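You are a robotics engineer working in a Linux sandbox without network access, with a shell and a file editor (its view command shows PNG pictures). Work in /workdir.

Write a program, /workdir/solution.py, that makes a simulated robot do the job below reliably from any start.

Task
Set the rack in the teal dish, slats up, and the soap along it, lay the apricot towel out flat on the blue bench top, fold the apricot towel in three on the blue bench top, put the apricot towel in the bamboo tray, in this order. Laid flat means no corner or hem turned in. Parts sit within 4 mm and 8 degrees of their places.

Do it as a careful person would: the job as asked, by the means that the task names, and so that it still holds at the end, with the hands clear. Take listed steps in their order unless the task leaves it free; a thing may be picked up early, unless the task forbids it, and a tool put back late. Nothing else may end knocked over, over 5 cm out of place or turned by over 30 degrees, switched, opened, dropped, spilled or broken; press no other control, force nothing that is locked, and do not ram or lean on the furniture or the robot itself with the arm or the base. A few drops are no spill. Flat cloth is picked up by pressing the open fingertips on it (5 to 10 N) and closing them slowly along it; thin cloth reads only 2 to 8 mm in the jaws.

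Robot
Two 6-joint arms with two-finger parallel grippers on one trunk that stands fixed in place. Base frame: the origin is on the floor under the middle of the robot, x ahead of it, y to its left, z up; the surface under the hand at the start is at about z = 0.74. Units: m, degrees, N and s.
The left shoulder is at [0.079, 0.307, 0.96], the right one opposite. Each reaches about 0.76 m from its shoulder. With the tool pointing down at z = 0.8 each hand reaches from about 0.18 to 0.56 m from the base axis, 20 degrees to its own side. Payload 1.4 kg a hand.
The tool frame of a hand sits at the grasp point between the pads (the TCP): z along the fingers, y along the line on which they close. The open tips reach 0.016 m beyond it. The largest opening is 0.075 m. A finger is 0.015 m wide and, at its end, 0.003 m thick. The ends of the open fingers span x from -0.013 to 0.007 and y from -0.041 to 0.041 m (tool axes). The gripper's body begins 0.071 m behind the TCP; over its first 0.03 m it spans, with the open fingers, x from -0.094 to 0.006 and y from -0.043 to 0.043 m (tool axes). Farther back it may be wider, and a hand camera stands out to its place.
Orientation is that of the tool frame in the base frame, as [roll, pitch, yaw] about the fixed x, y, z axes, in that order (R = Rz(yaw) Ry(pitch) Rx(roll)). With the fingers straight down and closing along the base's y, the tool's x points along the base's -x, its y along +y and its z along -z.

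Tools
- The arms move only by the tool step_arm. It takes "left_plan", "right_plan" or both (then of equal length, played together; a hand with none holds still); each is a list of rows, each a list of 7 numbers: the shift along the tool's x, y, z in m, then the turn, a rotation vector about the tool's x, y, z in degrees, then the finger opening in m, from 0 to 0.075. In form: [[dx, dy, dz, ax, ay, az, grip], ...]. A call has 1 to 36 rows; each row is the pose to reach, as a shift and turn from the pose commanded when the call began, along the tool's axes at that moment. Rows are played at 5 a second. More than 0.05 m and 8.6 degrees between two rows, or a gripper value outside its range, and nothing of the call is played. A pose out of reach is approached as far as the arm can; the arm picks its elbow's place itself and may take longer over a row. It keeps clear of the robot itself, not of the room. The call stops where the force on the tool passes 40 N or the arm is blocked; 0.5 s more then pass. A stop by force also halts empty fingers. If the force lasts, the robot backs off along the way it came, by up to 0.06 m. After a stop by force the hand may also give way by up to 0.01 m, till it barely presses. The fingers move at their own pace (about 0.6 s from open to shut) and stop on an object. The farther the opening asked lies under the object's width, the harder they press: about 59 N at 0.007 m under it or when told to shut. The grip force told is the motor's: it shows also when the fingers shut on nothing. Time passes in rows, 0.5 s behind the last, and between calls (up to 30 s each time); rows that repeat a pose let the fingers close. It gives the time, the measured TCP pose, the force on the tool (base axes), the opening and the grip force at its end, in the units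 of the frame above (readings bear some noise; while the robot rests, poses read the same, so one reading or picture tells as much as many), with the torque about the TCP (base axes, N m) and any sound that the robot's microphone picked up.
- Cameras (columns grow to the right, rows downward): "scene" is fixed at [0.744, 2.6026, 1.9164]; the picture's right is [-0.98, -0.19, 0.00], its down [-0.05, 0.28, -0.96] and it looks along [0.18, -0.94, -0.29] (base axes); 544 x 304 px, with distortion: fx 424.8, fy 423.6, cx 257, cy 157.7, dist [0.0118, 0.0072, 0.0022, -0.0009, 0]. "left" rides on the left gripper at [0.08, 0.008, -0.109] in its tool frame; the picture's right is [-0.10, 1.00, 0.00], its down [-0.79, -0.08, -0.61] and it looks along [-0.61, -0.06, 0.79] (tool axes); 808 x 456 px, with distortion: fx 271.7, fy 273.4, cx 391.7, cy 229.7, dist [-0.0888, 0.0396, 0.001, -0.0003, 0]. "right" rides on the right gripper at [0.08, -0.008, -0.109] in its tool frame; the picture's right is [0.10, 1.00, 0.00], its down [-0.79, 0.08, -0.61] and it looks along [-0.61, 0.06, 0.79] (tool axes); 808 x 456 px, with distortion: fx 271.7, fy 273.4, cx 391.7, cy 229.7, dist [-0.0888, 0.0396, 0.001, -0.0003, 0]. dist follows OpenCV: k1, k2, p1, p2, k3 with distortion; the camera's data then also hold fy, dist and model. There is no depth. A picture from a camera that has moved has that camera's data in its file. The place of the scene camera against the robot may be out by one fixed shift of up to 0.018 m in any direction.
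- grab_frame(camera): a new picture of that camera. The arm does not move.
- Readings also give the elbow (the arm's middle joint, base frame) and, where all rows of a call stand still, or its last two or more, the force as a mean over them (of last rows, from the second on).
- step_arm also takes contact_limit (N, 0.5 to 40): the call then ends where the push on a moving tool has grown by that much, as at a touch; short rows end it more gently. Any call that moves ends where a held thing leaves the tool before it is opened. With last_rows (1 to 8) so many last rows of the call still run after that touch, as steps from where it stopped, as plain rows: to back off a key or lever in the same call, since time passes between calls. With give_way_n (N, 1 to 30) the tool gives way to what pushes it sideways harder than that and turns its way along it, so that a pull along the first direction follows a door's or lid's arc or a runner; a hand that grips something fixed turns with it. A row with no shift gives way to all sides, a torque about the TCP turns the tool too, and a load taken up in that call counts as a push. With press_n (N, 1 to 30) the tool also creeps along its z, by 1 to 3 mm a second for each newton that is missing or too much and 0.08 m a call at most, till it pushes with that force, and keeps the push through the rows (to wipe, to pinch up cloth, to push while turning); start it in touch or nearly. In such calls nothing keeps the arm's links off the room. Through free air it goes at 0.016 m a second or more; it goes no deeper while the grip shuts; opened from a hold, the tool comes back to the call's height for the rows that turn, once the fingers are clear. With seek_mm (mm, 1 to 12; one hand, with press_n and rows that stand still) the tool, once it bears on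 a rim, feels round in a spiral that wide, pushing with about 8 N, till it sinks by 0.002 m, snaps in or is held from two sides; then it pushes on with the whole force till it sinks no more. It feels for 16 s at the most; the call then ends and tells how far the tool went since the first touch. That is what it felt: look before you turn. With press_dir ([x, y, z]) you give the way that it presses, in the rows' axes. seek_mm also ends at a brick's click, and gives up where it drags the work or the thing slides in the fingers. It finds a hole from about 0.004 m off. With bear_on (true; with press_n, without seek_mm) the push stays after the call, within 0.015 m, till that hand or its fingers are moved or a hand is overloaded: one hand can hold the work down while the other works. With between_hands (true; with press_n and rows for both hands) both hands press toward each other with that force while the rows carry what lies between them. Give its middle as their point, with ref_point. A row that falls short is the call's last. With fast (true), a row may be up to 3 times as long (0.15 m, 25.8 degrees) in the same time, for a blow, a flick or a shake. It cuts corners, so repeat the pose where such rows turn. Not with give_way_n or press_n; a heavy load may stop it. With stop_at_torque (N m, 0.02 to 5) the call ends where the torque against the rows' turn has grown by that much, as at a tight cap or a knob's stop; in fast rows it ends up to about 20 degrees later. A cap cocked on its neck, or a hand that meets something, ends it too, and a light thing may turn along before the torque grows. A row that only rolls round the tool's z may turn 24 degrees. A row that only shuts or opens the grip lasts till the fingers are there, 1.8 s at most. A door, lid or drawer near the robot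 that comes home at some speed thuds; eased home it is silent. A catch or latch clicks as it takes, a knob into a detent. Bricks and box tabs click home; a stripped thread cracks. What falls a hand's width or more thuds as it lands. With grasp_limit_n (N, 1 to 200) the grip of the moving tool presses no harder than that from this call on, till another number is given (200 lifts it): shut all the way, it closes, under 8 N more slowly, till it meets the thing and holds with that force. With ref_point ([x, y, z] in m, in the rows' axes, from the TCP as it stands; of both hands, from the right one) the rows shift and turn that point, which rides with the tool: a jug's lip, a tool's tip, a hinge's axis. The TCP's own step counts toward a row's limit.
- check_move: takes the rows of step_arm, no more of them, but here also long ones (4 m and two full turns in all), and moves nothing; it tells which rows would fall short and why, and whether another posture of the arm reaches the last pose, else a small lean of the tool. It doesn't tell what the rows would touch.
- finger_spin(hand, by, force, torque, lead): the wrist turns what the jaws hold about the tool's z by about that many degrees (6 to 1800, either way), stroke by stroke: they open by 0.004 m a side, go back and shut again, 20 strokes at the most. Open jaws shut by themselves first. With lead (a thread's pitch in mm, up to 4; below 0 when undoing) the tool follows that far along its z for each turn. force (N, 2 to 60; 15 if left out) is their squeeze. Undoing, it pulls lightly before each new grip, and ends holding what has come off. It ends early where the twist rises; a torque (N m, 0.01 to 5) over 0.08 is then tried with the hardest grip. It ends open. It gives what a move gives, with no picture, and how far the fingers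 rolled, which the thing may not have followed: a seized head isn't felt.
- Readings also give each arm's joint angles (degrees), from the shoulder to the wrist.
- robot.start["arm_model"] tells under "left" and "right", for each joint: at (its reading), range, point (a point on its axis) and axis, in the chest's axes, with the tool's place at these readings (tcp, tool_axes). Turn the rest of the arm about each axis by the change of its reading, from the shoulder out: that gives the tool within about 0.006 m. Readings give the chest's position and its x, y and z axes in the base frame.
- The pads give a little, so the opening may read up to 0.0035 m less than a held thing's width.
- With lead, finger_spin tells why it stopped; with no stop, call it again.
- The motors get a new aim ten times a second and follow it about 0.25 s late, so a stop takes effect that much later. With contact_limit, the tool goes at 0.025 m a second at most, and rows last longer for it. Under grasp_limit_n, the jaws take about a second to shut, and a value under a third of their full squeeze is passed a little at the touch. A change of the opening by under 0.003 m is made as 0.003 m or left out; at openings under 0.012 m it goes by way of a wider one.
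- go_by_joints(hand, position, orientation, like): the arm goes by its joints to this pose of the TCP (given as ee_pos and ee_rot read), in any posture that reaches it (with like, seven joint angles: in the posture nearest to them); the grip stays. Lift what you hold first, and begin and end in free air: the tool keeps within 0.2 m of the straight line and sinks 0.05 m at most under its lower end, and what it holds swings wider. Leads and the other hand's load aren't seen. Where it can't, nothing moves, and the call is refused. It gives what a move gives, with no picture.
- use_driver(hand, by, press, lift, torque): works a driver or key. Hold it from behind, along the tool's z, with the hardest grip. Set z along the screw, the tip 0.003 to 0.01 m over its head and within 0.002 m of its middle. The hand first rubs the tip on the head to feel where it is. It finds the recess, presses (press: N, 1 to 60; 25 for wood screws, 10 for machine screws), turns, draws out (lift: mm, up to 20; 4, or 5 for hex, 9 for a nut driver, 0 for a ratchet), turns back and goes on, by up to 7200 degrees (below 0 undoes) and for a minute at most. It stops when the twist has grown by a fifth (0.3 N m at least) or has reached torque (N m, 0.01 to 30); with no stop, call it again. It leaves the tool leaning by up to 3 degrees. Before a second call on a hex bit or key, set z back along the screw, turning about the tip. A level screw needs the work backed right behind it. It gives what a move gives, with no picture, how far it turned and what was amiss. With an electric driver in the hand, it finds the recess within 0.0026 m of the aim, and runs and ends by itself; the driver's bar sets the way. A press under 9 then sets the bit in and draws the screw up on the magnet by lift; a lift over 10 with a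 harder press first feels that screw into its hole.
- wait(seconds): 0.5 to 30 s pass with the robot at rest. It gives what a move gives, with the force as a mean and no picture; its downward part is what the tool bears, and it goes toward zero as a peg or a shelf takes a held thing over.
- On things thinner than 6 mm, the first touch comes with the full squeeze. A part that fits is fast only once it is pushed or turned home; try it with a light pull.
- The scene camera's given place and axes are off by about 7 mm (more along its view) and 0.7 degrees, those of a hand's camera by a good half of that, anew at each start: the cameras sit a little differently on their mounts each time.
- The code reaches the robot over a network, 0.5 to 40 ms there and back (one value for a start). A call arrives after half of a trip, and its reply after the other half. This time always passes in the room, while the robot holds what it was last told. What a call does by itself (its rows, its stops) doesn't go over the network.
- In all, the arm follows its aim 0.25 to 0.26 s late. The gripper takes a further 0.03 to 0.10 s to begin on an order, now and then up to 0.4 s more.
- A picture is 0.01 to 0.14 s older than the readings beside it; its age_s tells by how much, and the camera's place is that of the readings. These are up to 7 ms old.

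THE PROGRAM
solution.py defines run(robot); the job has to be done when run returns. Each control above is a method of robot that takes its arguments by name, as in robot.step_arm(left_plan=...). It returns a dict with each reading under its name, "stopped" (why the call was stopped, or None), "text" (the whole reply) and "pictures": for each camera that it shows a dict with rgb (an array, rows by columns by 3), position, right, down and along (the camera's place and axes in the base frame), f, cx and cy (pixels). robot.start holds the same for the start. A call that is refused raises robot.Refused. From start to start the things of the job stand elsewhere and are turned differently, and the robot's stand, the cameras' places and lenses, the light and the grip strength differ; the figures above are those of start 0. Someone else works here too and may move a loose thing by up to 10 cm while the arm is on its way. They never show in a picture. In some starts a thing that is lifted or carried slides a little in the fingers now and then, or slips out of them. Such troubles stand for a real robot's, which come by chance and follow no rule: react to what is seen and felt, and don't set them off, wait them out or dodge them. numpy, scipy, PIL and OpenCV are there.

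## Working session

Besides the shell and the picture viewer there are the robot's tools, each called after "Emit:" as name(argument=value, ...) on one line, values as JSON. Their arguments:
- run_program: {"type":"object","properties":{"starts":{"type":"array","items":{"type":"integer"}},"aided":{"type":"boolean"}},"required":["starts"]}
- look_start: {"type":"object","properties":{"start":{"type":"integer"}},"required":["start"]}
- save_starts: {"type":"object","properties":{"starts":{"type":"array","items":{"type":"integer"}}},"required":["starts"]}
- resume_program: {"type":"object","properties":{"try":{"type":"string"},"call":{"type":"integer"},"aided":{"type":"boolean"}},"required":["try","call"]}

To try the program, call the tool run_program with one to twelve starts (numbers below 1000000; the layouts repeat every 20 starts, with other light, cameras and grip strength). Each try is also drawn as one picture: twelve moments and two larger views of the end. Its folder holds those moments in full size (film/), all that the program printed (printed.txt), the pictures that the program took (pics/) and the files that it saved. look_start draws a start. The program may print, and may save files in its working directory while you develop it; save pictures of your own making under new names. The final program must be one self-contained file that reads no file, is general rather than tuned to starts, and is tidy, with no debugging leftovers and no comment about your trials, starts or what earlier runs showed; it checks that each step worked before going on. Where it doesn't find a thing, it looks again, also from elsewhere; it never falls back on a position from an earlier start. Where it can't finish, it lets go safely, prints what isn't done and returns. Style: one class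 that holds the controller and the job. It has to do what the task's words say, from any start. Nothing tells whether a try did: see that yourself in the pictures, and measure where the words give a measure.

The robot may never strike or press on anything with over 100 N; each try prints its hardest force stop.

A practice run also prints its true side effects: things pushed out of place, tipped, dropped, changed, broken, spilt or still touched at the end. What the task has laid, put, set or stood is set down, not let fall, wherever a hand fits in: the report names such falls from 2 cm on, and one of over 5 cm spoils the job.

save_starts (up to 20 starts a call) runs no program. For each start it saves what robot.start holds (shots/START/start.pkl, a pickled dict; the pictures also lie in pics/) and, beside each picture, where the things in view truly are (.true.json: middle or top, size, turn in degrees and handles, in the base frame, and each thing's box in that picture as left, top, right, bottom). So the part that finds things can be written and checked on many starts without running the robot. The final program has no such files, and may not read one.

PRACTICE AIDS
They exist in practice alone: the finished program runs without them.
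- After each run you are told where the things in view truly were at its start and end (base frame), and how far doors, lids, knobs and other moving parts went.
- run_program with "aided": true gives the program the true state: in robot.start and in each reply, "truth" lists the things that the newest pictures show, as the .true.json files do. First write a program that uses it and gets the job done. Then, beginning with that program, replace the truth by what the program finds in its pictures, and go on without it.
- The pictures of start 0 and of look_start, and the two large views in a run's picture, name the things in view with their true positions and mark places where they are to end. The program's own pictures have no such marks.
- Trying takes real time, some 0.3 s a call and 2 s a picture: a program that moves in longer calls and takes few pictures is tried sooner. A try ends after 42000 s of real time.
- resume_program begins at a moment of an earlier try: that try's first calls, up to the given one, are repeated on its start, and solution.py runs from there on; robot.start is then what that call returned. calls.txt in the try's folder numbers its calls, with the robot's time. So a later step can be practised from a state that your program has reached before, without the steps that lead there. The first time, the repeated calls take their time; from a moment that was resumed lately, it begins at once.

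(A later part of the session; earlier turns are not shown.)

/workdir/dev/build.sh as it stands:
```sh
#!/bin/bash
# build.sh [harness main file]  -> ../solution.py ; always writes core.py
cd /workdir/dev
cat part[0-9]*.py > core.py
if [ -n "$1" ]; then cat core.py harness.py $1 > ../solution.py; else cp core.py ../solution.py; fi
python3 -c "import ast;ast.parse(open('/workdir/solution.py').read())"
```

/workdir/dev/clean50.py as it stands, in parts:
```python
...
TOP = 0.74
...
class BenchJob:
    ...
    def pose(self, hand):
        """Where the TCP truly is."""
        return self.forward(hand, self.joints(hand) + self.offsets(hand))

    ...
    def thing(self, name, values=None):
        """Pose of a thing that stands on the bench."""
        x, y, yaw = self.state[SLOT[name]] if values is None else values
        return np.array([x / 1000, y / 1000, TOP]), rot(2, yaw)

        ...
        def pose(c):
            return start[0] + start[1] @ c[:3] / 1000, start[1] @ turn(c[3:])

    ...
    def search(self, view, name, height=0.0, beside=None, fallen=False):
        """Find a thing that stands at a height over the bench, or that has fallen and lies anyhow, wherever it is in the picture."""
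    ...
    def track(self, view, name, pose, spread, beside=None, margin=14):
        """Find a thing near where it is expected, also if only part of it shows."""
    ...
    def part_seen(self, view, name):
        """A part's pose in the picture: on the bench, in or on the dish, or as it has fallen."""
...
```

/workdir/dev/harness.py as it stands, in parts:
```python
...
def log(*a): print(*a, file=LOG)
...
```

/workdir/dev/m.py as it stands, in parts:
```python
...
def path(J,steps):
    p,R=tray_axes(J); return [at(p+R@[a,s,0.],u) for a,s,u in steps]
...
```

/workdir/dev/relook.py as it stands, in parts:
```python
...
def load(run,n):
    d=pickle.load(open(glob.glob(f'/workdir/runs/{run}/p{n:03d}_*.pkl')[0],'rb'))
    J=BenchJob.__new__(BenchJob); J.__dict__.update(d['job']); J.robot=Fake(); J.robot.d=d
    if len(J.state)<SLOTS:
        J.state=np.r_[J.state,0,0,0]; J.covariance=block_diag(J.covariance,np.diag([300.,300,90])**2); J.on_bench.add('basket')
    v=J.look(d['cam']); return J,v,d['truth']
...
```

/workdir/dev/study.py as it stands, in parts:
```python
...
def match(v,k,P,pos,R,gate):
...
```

```bash
cd /workdir/dev; sed -n 14,62p ../runs/057_start303/log.txt | cut -c1-130; echo; sed -n 16,82p ../runs/057_start567/log.txt | cut -c1-130
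```

```text
15 13.2 play_rows<park<pick 7 L[0.273 0.401 0.224] w0.0750 F[0.6, -0.9, -0.4] 
16 15.7 play_rows<move<pick 10 R[ 0.32  -0.17   0.088] w0.0660 F[1.5, 1.1, -0.2] 
17 16.9 play_rows<move<pick 3 R[ 0.315 -0.171  0.047] w0.0660 F[-0.6, -0.5, 1.2] 
18 look right ['dish', 'rack']
19 18.1 play_rows<move<settle 2 R[ 0.313 -0.171  0.029] w0.0660 F[-1.8, -0.4, 0.7] 
20 18.9 play_rows<move<settle 1 R[ 0.315 -0.171  0.03 ] w0.0660 F[-0.8, -0.5, -2.3] 
21 20.5 play_rows<move<close_on 3 R[ 0.315 -0.17   0.015] w0.0660 F[0.0, 0.3, 1.9] 
22 23.1 set_grip<close_on<pick<seat 6 R[ 0.314 -0.171  0.013] w0.0493 F[-0.8, 0.0, 1.8] 
23 24.0 play_rows<move<pick 2 R[ 0.315 -0.17   0.059] w0.0493 F[-0.2, 0.4, -1.3] 
24 26.0 play_rows<move<put 7 R[ 0.343 -0.044  0.057] w0.0492 F[-1.4, -2.7, 0.3] 
25 look right ['dish', 'soap']
    held rack est [-0.3 -3.1 40.4] -0.3 1 true [-1 -4 40] 0 1
26 27.0 play_rows<move<settle 2 R[ 0.344 -0.041  0.04 ] w0.0492 F[0.6, -0.6, 1.0] 
27 27.8 play_rows<move<settle 1 R[ 0.342 -0.044  0.038] w0.0492 F[2.9, 3.2, -0.4] 
28 look right ['dish', 'soap']
    held rack est [-2.2 -0.7 21.2] 0.1 1 true [-3 -1 21] 0 1
29 28.6 play_rows<move<settle 1 R[ 0.342 -0.045  0.038] w0.0490 F[1.6, 1.9, -1.4] 
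30 29.4 play_rows<move<settle 1 R[ 0.341 -0.045  0.039] w0.0490 F[-0.3, 0.0, -0.8] 
31 look right ['dish', 'soap']
    held rack est [-0.9 -2.7 21.7] 0.2 1 true [-2 -2 21] 0 1
32 30.2 play_rows<move<settle 1 R[ 0.344 -0.041  0.043] w0.0490 F[-0.6, -0.8, -0.4] 
33 31.0 play_rows<move<settle 1 R[ 0.343 -0.04   0.044] w0.0490 F[2.5, 2.5, -1.3] 
34 look right ['dish', 'soap']
    held rack est [ 1.1  2.  25.1] -0.2 1 true [ 0  2 25] 0 2
35 31.9 play_rows<move<settle 1 R[ 0.344 -0.042  0.042] w0.0490 F[-3.1, -4.0, 0.2] 
36 32.6 play_rows<move<settle 1 R[ 0.343 -0.04   0.041] w0.0490 F[2.0, 2.0, 0.4] 
37 33.4 play_rows<move<settle 1 R[ 0.342 -0.044  0.041] w0.0490 F[2.0, 3.5, -0.5] 
38 34.1 play_rows<move<settle 1 R[ 0.342 -0.043  0.043] w0.0490 F[-2.9, -3.8, 1.0] 
39 34.9 play_rows<move<settle 1 R[ 0.341 -0.044  0.029] w0.0490 F[-0.3, -1.0, 0.8] 
40 35.6 play_rows<move<settle 1 R[ 0.341 -0.042  0.03 ] w0.0490 F[-0.4, 0.4, -1.7] 
41 36.3 play_rows<move<settle 1 R[ 0.342 -0.045  0.027] w0.0490 F[-0.2, -0.8, 1.1] 
42 37.1 play_rows<move<settle 1 R[ 0.341 -0.044  0.027] w0.0490 F[-2.3, -3.0, 1.2] 
43 37.8 play_rows<move<settle 1 R[ 0.344 -0.042  0.027] w0.0490 F[0.0, 0.5, -0.2] 
44 38.6 play_rows<move<settle 1 R[ 0.342 -0.043  0.027] w0.0490 F[0.2, 1.4, -1.2] 
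45 look right ['dish', 'soap']
    held rack est [-0.9  0.2  7.3] 0.3 2 true [-2  0  7] 0 0
46 40.2 play_rows<move<settle 1 R[ 0.342 -0.044  0.028] w0.0150 F[-1.1, -0.1, -0.9] stopped in row 1 (right hand): the held thing 
47 40.9 play_rows<move<settle 1 R[ 0.343 -0.043  0.028] w0.0000 F[1.2, 1.2, 0.7] 
48 42.5 set_grip<release_part<put<g 3 R[ 0.342 -0.043  0.028] w0.0603 F[0.2, -0.8, 0.2] 
49 44.4 play_rows<release_part<put 7 R[ 0.343 -0.043  0.072] w0.0750 F[0.1, -0.2, -1.3] 
  ## PUT 49 44 ['right', 'rack'] [3 1 7] 0 0 | [-20 145   4] -3 0 [0.348, -0.039, 0.748] 94.0
50 look right ['dish', 'soap']
    seen rack est [3.2 0.8 7.2] -0.1 2 true [3 1 7] 0 0
51 45.5 play_rows<move<pick 2 R[ 0.346 -0.041  0.054] w0.0660 F[-3.1, -3.9, 0.8] 
52 look right ['dish', 'soap']
    seen rack est [3.1 1.  6.6] 0.0 2 true [3 1 7] 0 0
53 46.5 play_rows<move<settle 2 R[ 0.345 -0.039  0.035] w0.0660 F[0.2, 0.8, 0.7] 
54 47.8 play_rows<move<close_on 3 R[ 0.346 -0.042  0.018] w0.0660 F[-1.2, -1.2, 1.1] 
55 48.5 play_rows<move<settle 1 R[ 0.343 -0.04   0.016] w0.0660 F[-1.6, -1.8, 0.5] 

17 15.7 play_rows<move<pick 3 R[ 0.425 -0.147  0.048] w0.0660 F[0.3, 1.1, 0.6] 
18 look right ['basket', 'dish', 'rack']
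19 16.6 play_rows<rise<pick 1 R[ 0.429 -0.149  0.079] w0.0660 F[-1.7, -0.8, -0.8] 
20 17.7 play_rows<move<pick 3 R[ 0.528 -0.155  0.093] w0.0660 F[-3.3, -0.6, -0.1] 
21 18.8 play_rows<move<pick 3 R[ 0.523 -0.154  0.048] w0.0660 F[-5.6, -2.6, 0.4] 
22 look right ['basket', 'rack']
23 20.1 play_rows<move<pick 3 R[ 0.531 -0.145  0.05 ] w0.0660 F[-3.1, -0.8, 0.8] 
24 look right ['basket', 'dish', 'rack']
25 21.1 play_rows<move<settle 2 R[ 0.531 -0.149  0.031] w0.0660 F[-5.5, -1.9, 1.2] 
26 21.9 play_rows<move<settle 1 R[ 0.53  -0.146  0.029] w0.0660 F[-2.4, -0.3, 0.5] 
27 23.2 play_rows<move<close_on 3 R[ 0.531 -0.147  0.014] w0.0660 F[-0.5, 0.8, 1.4] 
28 23.9 play_rows<move<settle 1 R[ 0.528 -0.147  0.009] w0.0660 F[2.5, -0.1, -1.0] 
29 24.6 play_rows<move<settle 1 R[ 0.53  -0.148  0.013] w0.0660 F[3.1, 0.8, -1.3] 
30 25.4 play_rows<move<settle 1 R[ 0.53  -0.146  0.013] w0.0660 F[-3.5, -1.5, 0.2] 
31 26.1 play_rows<move<settle 1 R[ 0.535 -0.146  0.017] w0.0660 F[0.2, 0.5, -0.1] 
32 27.4 set_grip<pick<seat<g 3 R[ 0.535 -0.146  0.017] w0.0750 F[-1.7, -0.2, 0.1] 
33 28.5 play_rows<rise<pick 2 R[ 0.537 -0.145  0.084] w0.0750 F[-3.6, -1.0, -1.3] 
34 look right ['basket', 'rack']
35 29.3 play_rows<rise<lookouts 1 R[ 0.533 -0.144  0.111] w0.0750 F[7.4, 3.1, 0.6] 
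36 31.2 play_rows<move<lookouts 7 R[ 0.325 -0.135  0.192] w0.0750 F[-1.4, -1.4, -2.2] 
37 look right ['basket', 'dish', 'rack']
38 33.3 play_rows<move<pick 7 R[ 0.561 -0.133  0.102] w0.0660 F[-3.0, -0.7, -0.1] 
39 34.6 play_rows<move<pick 4 R[ 0.559 -0.138  0.047] w0.0660 F[-1.0, -0.4, 1.6] 
40 look right ['basket', 'rack']
41 35.5 play_rows<rise<pick 1 R[ 0.558 -0.138  0.068] w0.0660 F[-2.1, -0.2, -1.3] 
42 36.4 play_rows<move<pick 2 R[ 0.536 -0.146  0.095] w0.0660 F[-3.2, -0.5, -2.0] 
43 37.5 play_rows<move<pick 3 R[ 0.536 -0.144  0.058] w0.0660 F[1.0, -0.7, 1.6] 
44 look right ['basket', 'rack']
45 38.8 play_rows<move<settle 3 R[ 0.53  -0.144  0.028] w0.0660 F[-5.4, -2.0, 1.0] 
46 39.5 play_rows<move<settle 1 R[ 0.53  -0.147  0.028] w0.0660 F[-3.8, -1.1, 0.8] 
47 40.2 play_rows<move<settle 1 R[ 0.531 -0.145  0.027] w0.0660 F[7.2, 2.2, -0.9] 
48 41.9 play_rows<move<close_on 3 R[ 0.533 -0.145  0.015] w0.0660 F[-0.3, 0.0, 0.8] 
49 42.6 play_rows<move<settle 1 R[ 0.529 -0.146  0.011] w0.0660 F[1.1, -0.4, 1.3] 
50 43.3 play_rows<move<settle 1 R[ 0.53  -0.146  0.012] w0.0660 F[-5.6, -1.5, -0.6] 
51 44.1 play_rows<move<settle 1 R[ 0.534 -0.144  0.015] w0.0660 F[-2.5, -0.7, -0.7] 
52 44.8 play_rows<move<settle 1 R[ 0.532 -0.146  0.015] w0.0660 F[4.5, 1.2, -1.7] 
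53 47.3 set_grip<close_on<pick<seat 6 R[ 0.53  -0.146  0.016] w0.0491 F[0.7, 1.2, 0.2] 
54 48.3 play_rows<move<pick 2 R[ 0.531 -0.146  0.058] w0.0491 F[0.3, 0.2, -2.5] 
55 52.4 play_rows<move<put 18 R[ 0.451 -0.016  0.058] w0.0490 F[0.7, 1.5, -1.2] 
56 look right ['dish', 'soap']
    held rack est [22.3 10.6 41.3] 1.1 3 true [21 13 40] 1 3
57 53.6 play_rows<move<put 3 R[ 0.433 -0.03   0.063] w0.0490 F[2.8, 2.6, -0.2] 
58 look right ['dish', 'soap']
    held rack est [-0.2  2.4 46.4] 0.0 1 true [-1  4 46] 0 0
59 54.7 play_rows<move<settle 2 R[ 0.431 -0.03   0.042] w0.0490 F[3.5, 1.9, 0.5] 
60 look right ['dish']
    held rack est [-0.1 -1.2 25.7] -0.2 0 true [-1  1 25] 0 1
61 55.5 play_rows<move<settle 1 R[ 0.433 -0.031  0.039] w0.0490 F[0.5, 1.4, 0.9] 
62 56.2 play_rows<move<settle 1 R[ 0.431 -0.03   0.038] w0.0490 F[1.6, 1.0, 1.0] 
63 57.0 play_rows<move<settle 1 R[ 0.432 -0.032  0.027] w0.0490 F[-1.0, -0.3, 0.2] 
64 57.7 play_rows<move<settle 1 R[ 0.431 -0.031  0.025] w0.0490 F[3.5, 2.9, -1.5] 
65 58.5 play_rows<move<settle 1 R[ 0.431 -0.031  0.024] w0.0490 F[-4.2, -3.3, 0.3] 
66 59.2 play_rows<move<settle 1 R[ 0.434 -0.029  0.026] w0.0490 F[-4.5, -3.5, 1.1] 
67 59.9 play_rows<move<settle 1 R[ 0.434 -0.03   0.025] w0.0490 F[0.8, -0.4, -0.2] 
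68 60.7 play_rows<move<settle 1 R[ 0.432 -0.031  0.025] w0.0490 F[-1.5, -0.9, -0.1] 
69 look right ['dish']
    held rack est [-0.1 -0.5  8.2] -0.1 1 true [-1  1  8] 0 1
70 62.1 set_grip<release_part<put<g 3 R[ 0.432 -0.031  0.025] w0.0600 F[0.9, 0.2, -0.9] 
71 64.0 play_rows<release_part<put 7 R[ 0.431 -0.033  0.068] w0.0750 F[-0.1, -0.5, -1.6] 
  ## PUT 71 64 ['right', 'rack'] [-1  1  7] 0 0 | [ 15 168   4] 40 0 [0.423, -0.034, 0.748] -88.0
72 look right ['dish', 'soap']
    seen rack est [-0.  -1.9  9.1] -0.1 0 true [-1  1  7] 0 0
  ## SEAT 72 64 ['rack'] [-1  1  7] 0 0 | [ 15 168   4] 40 0 [0.423, -0.034, 0.748] -88.0
73 65.1 play_rows<rise<park 2 R[ 0.431 -0.032  0.122] w0.0750 F[-0.1, -0.6, -0.3] 
74 68.2 play_rows<park<pick 13 R[ 0.27  -0.4    0.227] w0.0750 F[-1.6, 2.3, -2.2] 
75 70.5 play_rows<move<pick 9 L[0.449 0.137 0.09 ] w0.0600 F[-3.4, 1.7, -0.1] 
76 71.7 play_rows<move<pick 3 L[0.45  0.14  0.049] w0.0600 F[0.9, 0.0, 1.4] 
```

```bash
cd /workdir/dev; export PYTHONPATH=$PYTHONPATH:.:/tmp; ./build.sh; cp clean50.py ../solution.py
cat > /tmp/w5.py <<'P'
from relook import *
import re,os
from multiprocessing import Pool
def go(d):
    run=os.path.basename(d); tip=None; picks=[]; look=None
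    for l in open(d+'/log.txt'):
        m=re.match(r'(\d+) look (left|right)',l)
        if m: look=int(m.group(1))
        m=re.search(r' ([LR])\[\s*(\S+)\s+(\S+)\s+(\S+?)\s*\] w(\S+)',l)
        if m:
            tip=float(m.group(4))
            if 'set_grip<close_on' in l: picks.append(dict(n=look,g=tip*1e3,w=float(m.group(5)),m=[],h=m.group(1)))
        m=re.search(r'held (rack|soap) est \[\s*(\S+)\s+(\S+)\s+(\S+?)\s*\]',l)
        if m and picks:
            picks[-1]['name']=m.group(1); picks[-1]['m'].append(tip*1e3-(float(m.group(4))+8-(11 if m.group(1)=='rack' else 12)))
        if 'take_from_basket' in l: break
    out=[]
    for p in picks:
        if len(p['m'])<2: continue
        J,v,T=load(run,p['n']); name=p['name']
        if name not in v.seen:
            s=J.part_seen(v,name); out.append((run,name,p['h'],'dish',p['g']-(s[0][2]-TOP)*1e3,np.median(p['m'][1:]),0,0,0,v.hand in J.tips_known)); continue
        a=J.track(v,name,J.thing(name),[12,12,8,0,0,6]); b=J.track(v,name,J.thing(name),[12,12,8,3,3,6])
        out.append((run,name,p['h'],'bench',p['g'],np.median(p['m'][1:]),(a.pose[0][2]-TOP)*1e3,(b.pose[0][2]-TOP)*1e3,a.doubt[2],v.hand in J.tips_known))
    return out
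if __name__=='__main__':
    D=[d for p in sys.argv[1:] for d in sorted(glob.glob('/workdir/runs/'+p))]
    A=[x for o in Pool(2).map(go,D) for x in o]; pickle.dump(A,open('/tmp/w5.pkl','wb'))
    for name in ('rack','soap'):
        S=[a for a in A if a[1]==name and a[3]=='bench']
        if name=='rack':
            for a in S: print(*a[:3],'g %.0f held %.1f diff %+.1f | z %+.1f %+.1f doubt %.1f'%(a[4],a[5],a[5]-a[4],a[6],a[7],a[8]),a[9])
        e=np.array([a[5]-a[4] for a in S]); z=np.array([a[6] for a in S]); z2=np.array([a[7] for a in S])
        print(name,len(S),'err %.1f +- %.1f; with z %.1f +- %.1f; with z2 %.1f +- %.1f; slope'%(e.mean(),e.std(),(e+z).mean(),(e+z).std(),(e+z2).mean(),(e+z2).std()),np.polyfit(z,e,1))
        e=np.array([a[5]-a[4] for a in A if a[1]==name and a[3]=='dish']); print('  from dish',len(e),e.mean().round(1),e.std().round(1),e.round())
P
python3 /tmp/w5.py '044_*' '054_*' '057_*'
```

```text
044_start500 rack R g 16 held 16.2 diff +0.2 | z -0.9 -0.9 doubt 0.7 True
044_start501 rack R g 13 held 13.1 diff +0.1 | z -1.0 -0.7 doubt 0.6 True
044_start503 rack R g 15 held 20.0 diff +5.0 | z -2.7 -2.1 doubt 0.9 False
044_start504 rack R g 13 held 13.9 diff +0.9 | z -0.9 -0.9 doubt 0.6 True
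044_start505 rack R g 13 held 12.9 diff -0.1 | z -0.1 -0.5 doubt 0.8 True
044_start506 rack R g 14 held 14.4 diff +0.4 | z -0.5 -0.3 doubt 0.5 True
044_start507 rack R g 14 held 12.0 diff -2.0 | z -0.1 -0.1 doubt 0.5 False
044_start508 rack R g 14 held 21.5 diff +7.5 | z +0.4 +0.4 doubt 0.5 True
044_start511 rack L g 13 held 11.9 diff -1.1 | z -0.1 +0.0 doubt 0.5 True
044_start512 rack R g 15 held 18.8 diff +3.8 | z -1.2 -0.8 doubt 0.7 False
044_start517 rack R g 13 held 14.7 diff +1.7 | z -1.4 -1.2 doubt 0.6 False
054_start545 rack R g 14 held 13.4 diff -0.6 | z +0.2 +0.2 doubt 0.5 True
054_start547 rack R g 14 held 13.4 diff -0.6 | z +0.2 +0.1 doubt 0.5 False
054_start556 rack R g 14 held 13.7 diff -0.3 | z +0.1 +0.2 doubt 0.5 True
054_start558 rack R g 14 held 14.6 diff +0.6 | z -2.3 -1.2 doubt 0.8 True
054_start567 rack R g 14 held 13.8 diff -0.2 | z -0.3 -0.3 doubt 0.6 False
054_start571 rack L g 11 held 12.7 diff +1.7 | z -0.4 -0.2 doubt 0.6 True
057_start215 rack R g 14 held 20.2 diff +6.2 | z -0.8 -0.8 doubt 0.5 True
057_start303 rack R g 13 held 21.1 diff +8.1 | z -1.7 -0.4 doubt 0.8 True
057_start319 rack R g 16 held 18.0 diff +2.0 | z -1.2 -0.9 doubt 1.1 True
057_start505 rack R g 17 held 16.1 diff -0.9 | z -0.7 -1.2 doubt 0.8 True
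057_start507 rack R g 16 held 15.4 diff -0.6 | z +0.1 +0.3 doubt 0.5 True
057_start508 rack R g 14 held 14.1 diff +0.1 | z -0.3 -0.3 doubt 0.6 True
057_start511 rack L g 11 held 8.9 diff -2.1 | z -0.3 -0.0 doubt 0.5 True
057_start517 rack R g 13 held 15.0 diff +2.0 | z -1.3 -1.3 doubt 0.6 True
057_start547 rack R g 15 held 14.9 diff -0.1 | z +0.0 +0.0 doubt 0.5 True
057_start558 rack R g 16 held 17.0 diff +1.0 | z -2.4 -1.3 doubt 0.8 True
057_start567 rack R g 16 held 19.6 diff +3.6 | z +0.4 +0.1 doubt 0.6 True
057_start571 rack R g 14 held 20.5 diff +6.5 | z -0.0 +0.1 doubt 0.6 True
rack 29 err 1.5 +- 2.7; with z 0.8 +- 2.7; with z2 1.0 +- 2.7; slope [-0.8  0.9]
  from dish 15 1.0 1.8 [ 1. -0.  2.  1.  0.  2.  0.  1.  0.  1. -0. -0.  1.  1.  7.]
soap 27 err 0.1 +- 2.1; with z -0.2 +- 2.1; with z2 -0.4 +- 2.2; slope [-0.7 -0.2]
  from dish 21 -0.3 1.3 [ 1.  0. -2. -2. -2. -2. -2. -0. -1. -1.  0.  0. -2.  1. -1.  3.  0.  0. -0.  2.  0.]
```

```bash
cd /workdir/dev; for s in 215 505 507 547 567 558; do echo == $s; grep -E "(held|seen) soap|PUT|set_grip<release" ../runs/057_start$s/log.txt | cut -c1-110 | awk '/set_grip<release/{print prev; print; next} /held/{prev=$0; next} {print}' | tail -n +4 | head -14; done
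```

```text
== 215
    held soap est [-1.2 -0.7 31. ] 0.2 0 true [-1  0 31] 0 1
77 65.2 set_grip<release_part<put<g 3 R[ 0.444 -0.114  0.046] w0.0546 F[-2.2, -1.8, 0.2] 
  ## PUT 78 67 ['right', 'soap'] [0 1 7] 0 0 | [-3  0 30] 0 0 [0.446, -0.112, 0.748] -163.0
    seen soap est [-2.8 -0.5 30. ] 0.5 0 true [-3  0 30] 0 0
    seen soap est [-3.2 -0.6 30. ] 0.4 0 true [-3  0 30] 0 0
    held soap est [ 0.7 -0.8 33.4] -0.0 0 true [ 1  0 33] 0 1
109 89.3 set_grip<release_part<put<g 3 R[ 0.444 -0.116  0.043] w0.0534 F[-0.4, 0.6, 0.3] 
  ## PUT 110 91 ['right', 'soap'] [0 1 7] 0 0 | [ 2  0 30] 0 0 [0.446, -0.112, 0.748] -163.0
    seen soap est [ 1.7 -0.  30.1] 0.0 0 true [ 2  0 30] 0 0
    seen soap est [ 1.4 -0.1 30.1] 0.2 0 true [ 2  0 30] 0 0
    held soap est [-0.8 -1.7 33.1] -0.4 1 true [ 0 -1 32] 0 1
139 113.1 set_grip<release_part<put<g 3 R[ 0.445 -0.115  0.046] w0.0534 F[2.1, 1.2, -0.5] 
  ## PUT 140 115 ['right', 'soap'] [0 1 7] -1 0 | [ 0  1 30] -1 0 [0.446, -0.112, 0.748] -163.0
    seen soap est [ 0.2  0.5 30.1] -1.3 0 true [ 0  1 30] -1 0
== 505
    held soap est [-0.1  0.4 33.2] 0.1 0 true [ 0 -1 33] 0 0
77 69.2 set_grip<release_part<put<g 3 L[0.449 0.023 0.043] w0.0536 F[-2.0, 2.7, -0.1] 
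  ## PUT 78 71 ['left', 'soap'] [-1  1  7] 0 0 | [ 1  0 30] 0 0 [0.444, 0.018, 0.748] -78.0
    seen soap est [ 1.9  0.4 30.1] -0.1 0 true [ 1  0 30] 0 0
    seen soap est [ 1.7  0.5 30. ] -0.2 0 true [ 1  0 30] 0 0
    held soap est [ 0.6 -0.4 31.2] 0.1 0 true [ 0 -2 31] 0 0
100 88.2 set_grip<release_part<put<g 3 L[0.45  0.023 0.037] w0.0536 F[2.6, -1.8, -0.3] 
  ## PUT 101 90 ['left', 'soap'] [-2  1  7] 0 0 | [-1 -2 30] 1 0 [0.444, 0.018, 0.748] -78.0
    seen soap est [-0.4 -0.7 30.1] 0.5 0 true [-1 -2 30] 1 0
== 507
    held soap est [-0.5 -0.8 32. ] -0.6 0 true [-1 -2 32] 0 1
78 71.4 set_grip<release_part<put<g 3 L[ 0.427 -0.03   0.044] w0.0536 F[-2.2, 2.5, -0.2] 
  ## PUT 79 73 ['left', 'soap'] [-1  1  7] 1 0 | [ 1 -2 30] 1 0 [0.423, -0.034, 0.748] -88.0
    seen soap est [ 1.3 -1.2 30. ] 1.1 0 true [ 1 -2 30] 1 0
    seen soap est [ 2.1 -3.4 29.9] 0.6 0 true [ 1 -2 30] 1 0
    held soap est [-0.2 -0.  32. ] 0.7 1 true [-1  1 33] 1 0
107 98.7 set_grip<release_part<put<g 3 R[ 0.428 -0.031  0.042] w0.0536 F[2.0, 0.4, -1.3] 
  ## PUT 108 101 ['right', 'soap'] [-1  1  7] 1 0 | [-1  1 30] 1 0 [0.423, -0.034, 0.748] -88.0
    seen soap est [-0.1  0.  30. ] -0.4 0 true [-1  1 30] 1 0
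== 547
    held soap est [ 0.7 -2.5 31.4] 0.1 1 true [ 0 -4 31] 0 1
96 81.0 set_grip<release_part<put<g 3 L[ 0.429 -0.032  0.042] w0.0536 F[3.3, -2.2, -0.9] 
  ## PUT 97 83 ['left', 'soap'] [0 0 7] 0 0 | [ 0 -4 30] 0 0 [0.423, -0.034, 0.748] -88.0
    seen soap est [ 0.8 -2.7 30.1] 0.1 0 true [ 0 -4 30] 0 0
    seen soap est [ 1.3 -4.7 30.1] -0.1 0 true [ 0 -4 30] 0 0
    held soap est [ 0.1 -0.8 31.7] -0.7 0 true [-1  1 31] -1 0
116 102.3 set_grip<release_part<put<g 3 R[ 0.428 -0.027  0.042] w0.0536 F[1.3, 0.7, 1.2] 
  ## PUT 117 104 ['right', 'soap'] [0 0 7] 0 0 | [-1  0 30] -1 0 [0.423, -0.034, 0.748] -88.0
    seen soap est [-0.3 -0.5 30.1] -1.3 0 true [-1  0 30] -1 0
== 567
    held soap est [-0.5 -0.9 30.5] 0.1 0 true [-1 -2 30] 0 0
102 93.7 set_grip<release_part<put<g 3 L[ 0.428 -0.027  0.04 ] w0.0536 F[-0.9, 0.1, -0.8] 
  ## PUT 103 96 ['left', 'soap'] [-1  1  7] 0 0 | [-1 -2 30] 0 0 [0.423, -0.034, 0.748] -88.0
    seen soap est [-0.5 -1.1 30.1] 0.2 0 true [-1 -2 30] 0 0
== 558
    held soap est [ 0.7  0.9 31.6] 0.0 1 true [ 1  2 32] 0 1
77 65.0 set_grip<release_part<put<g 3 R[ 0.372 -0.098  0.04 ] w0.0536 F[-0.1, 0.7, 0.1] 
  ## PUT 78 67 ['right', 'soap'] [0 0 7] -1 0 | [ 0  2 30] 0 0 [0.359, -0.096, 0.748] -111.0
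    seen soap est [-0.4  0.8 30. ] -0.1 0 true [ 0  2 30] 0 0
```

```bash
cd /workdir/dev; ls; cat clean.sh; ./clean.sh; cp ../solution.py clean58.py; wc -l ../solution.py; python3 -m py_compile ../solution.py && echo ok; grep -n "note(" ../solution.py | head; ls ../runs | tail -5
```

```text
__pycache__
build.sh
clean.sh
clean42.py
clean45.py
clean50.py
common.py
core.py
cs.py
dry.py
ed.py
ev.sh
full.py
g_common.py
guard.npy
guard.py
harness.py
kin.py
lab.py
last.sh
lay.py
lay_common.py
lay_main.py
lg.sh
m.py
m_astray.py
m_drop.py
m_fric.py
m_g1.py
m_parts.py
m_parts2.py
m_wedge.py
old
old21
old28
old30
old35
old36
old40
old42
old44
old45
old50
old_air_cloth.txt
overlay.py
part0_head.py
part1_motion.py
part2_vision.py
part3_parts.py
part4_cloth.py
part5_clothsight.py
part6_spread.py
part7_fold.py
part8_job.py
part9_tail.py
relook.py
replay0.py
replay1.py
rp.py
sh.py
shapefit.py
sheet.py
study.py
study2.py
study3.py
tl.py
#!/bin/bash
cd /workdir/dev; ./build.sh; grep -v '^ *self\.note(' core.py > ../solution.py
python3 - <<'P'
import ast,re
s=open('/workdir/solution.py').read(); t=ast.parse(s)
assert 'note(' not in s
names=[n.name for n in ast.walk(t) if isinstance(n,ast.FunctionDef)]
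for n in names:
    if len(re.findall(r'\b'+n+r'\b',s))<2: print('unused def',n)
for n in t.body:
    if isinstance(n,ast.Assign):
        for x in ast.walk(n.targets[0]):
            if isinstance(x,ast.Name) and len(re.findall(r'\b'+x.id+r'\b',s))<2: print('unused const',x.id)
for f in ast.walk(t):
    if isinstance(f,ast.FunctionDef):
        st={x.id for x in ast.walk(f) if isinstance(x,ast.Name) and isinstance(x.ctx,ast.Store)}|{a.arg for a in f.args.args}
        ld={x.id for x in ast.walk(f) if isinstance(x,ast.Name) and isinstance(x.ctx,ast.Load)}
        if st-ld-{'_','self'}: print('unused var',f.name,st-ld-{'_','self'})
for a in set(re.findall(r'(?:view|self)\.(\w+)',s)):
    if len(re.findall(r'\b'+a+r'\b',s))<2: print('lone attr',a)
print(len(s.splitlines()),'lines; longest',max(map(len,s.splitlines())))
P
unused def __init__
1973 lines; longest 147
1973 ../solution.py
ok
057_start517
057_start547
057_start558
057_start567
057_start571
```

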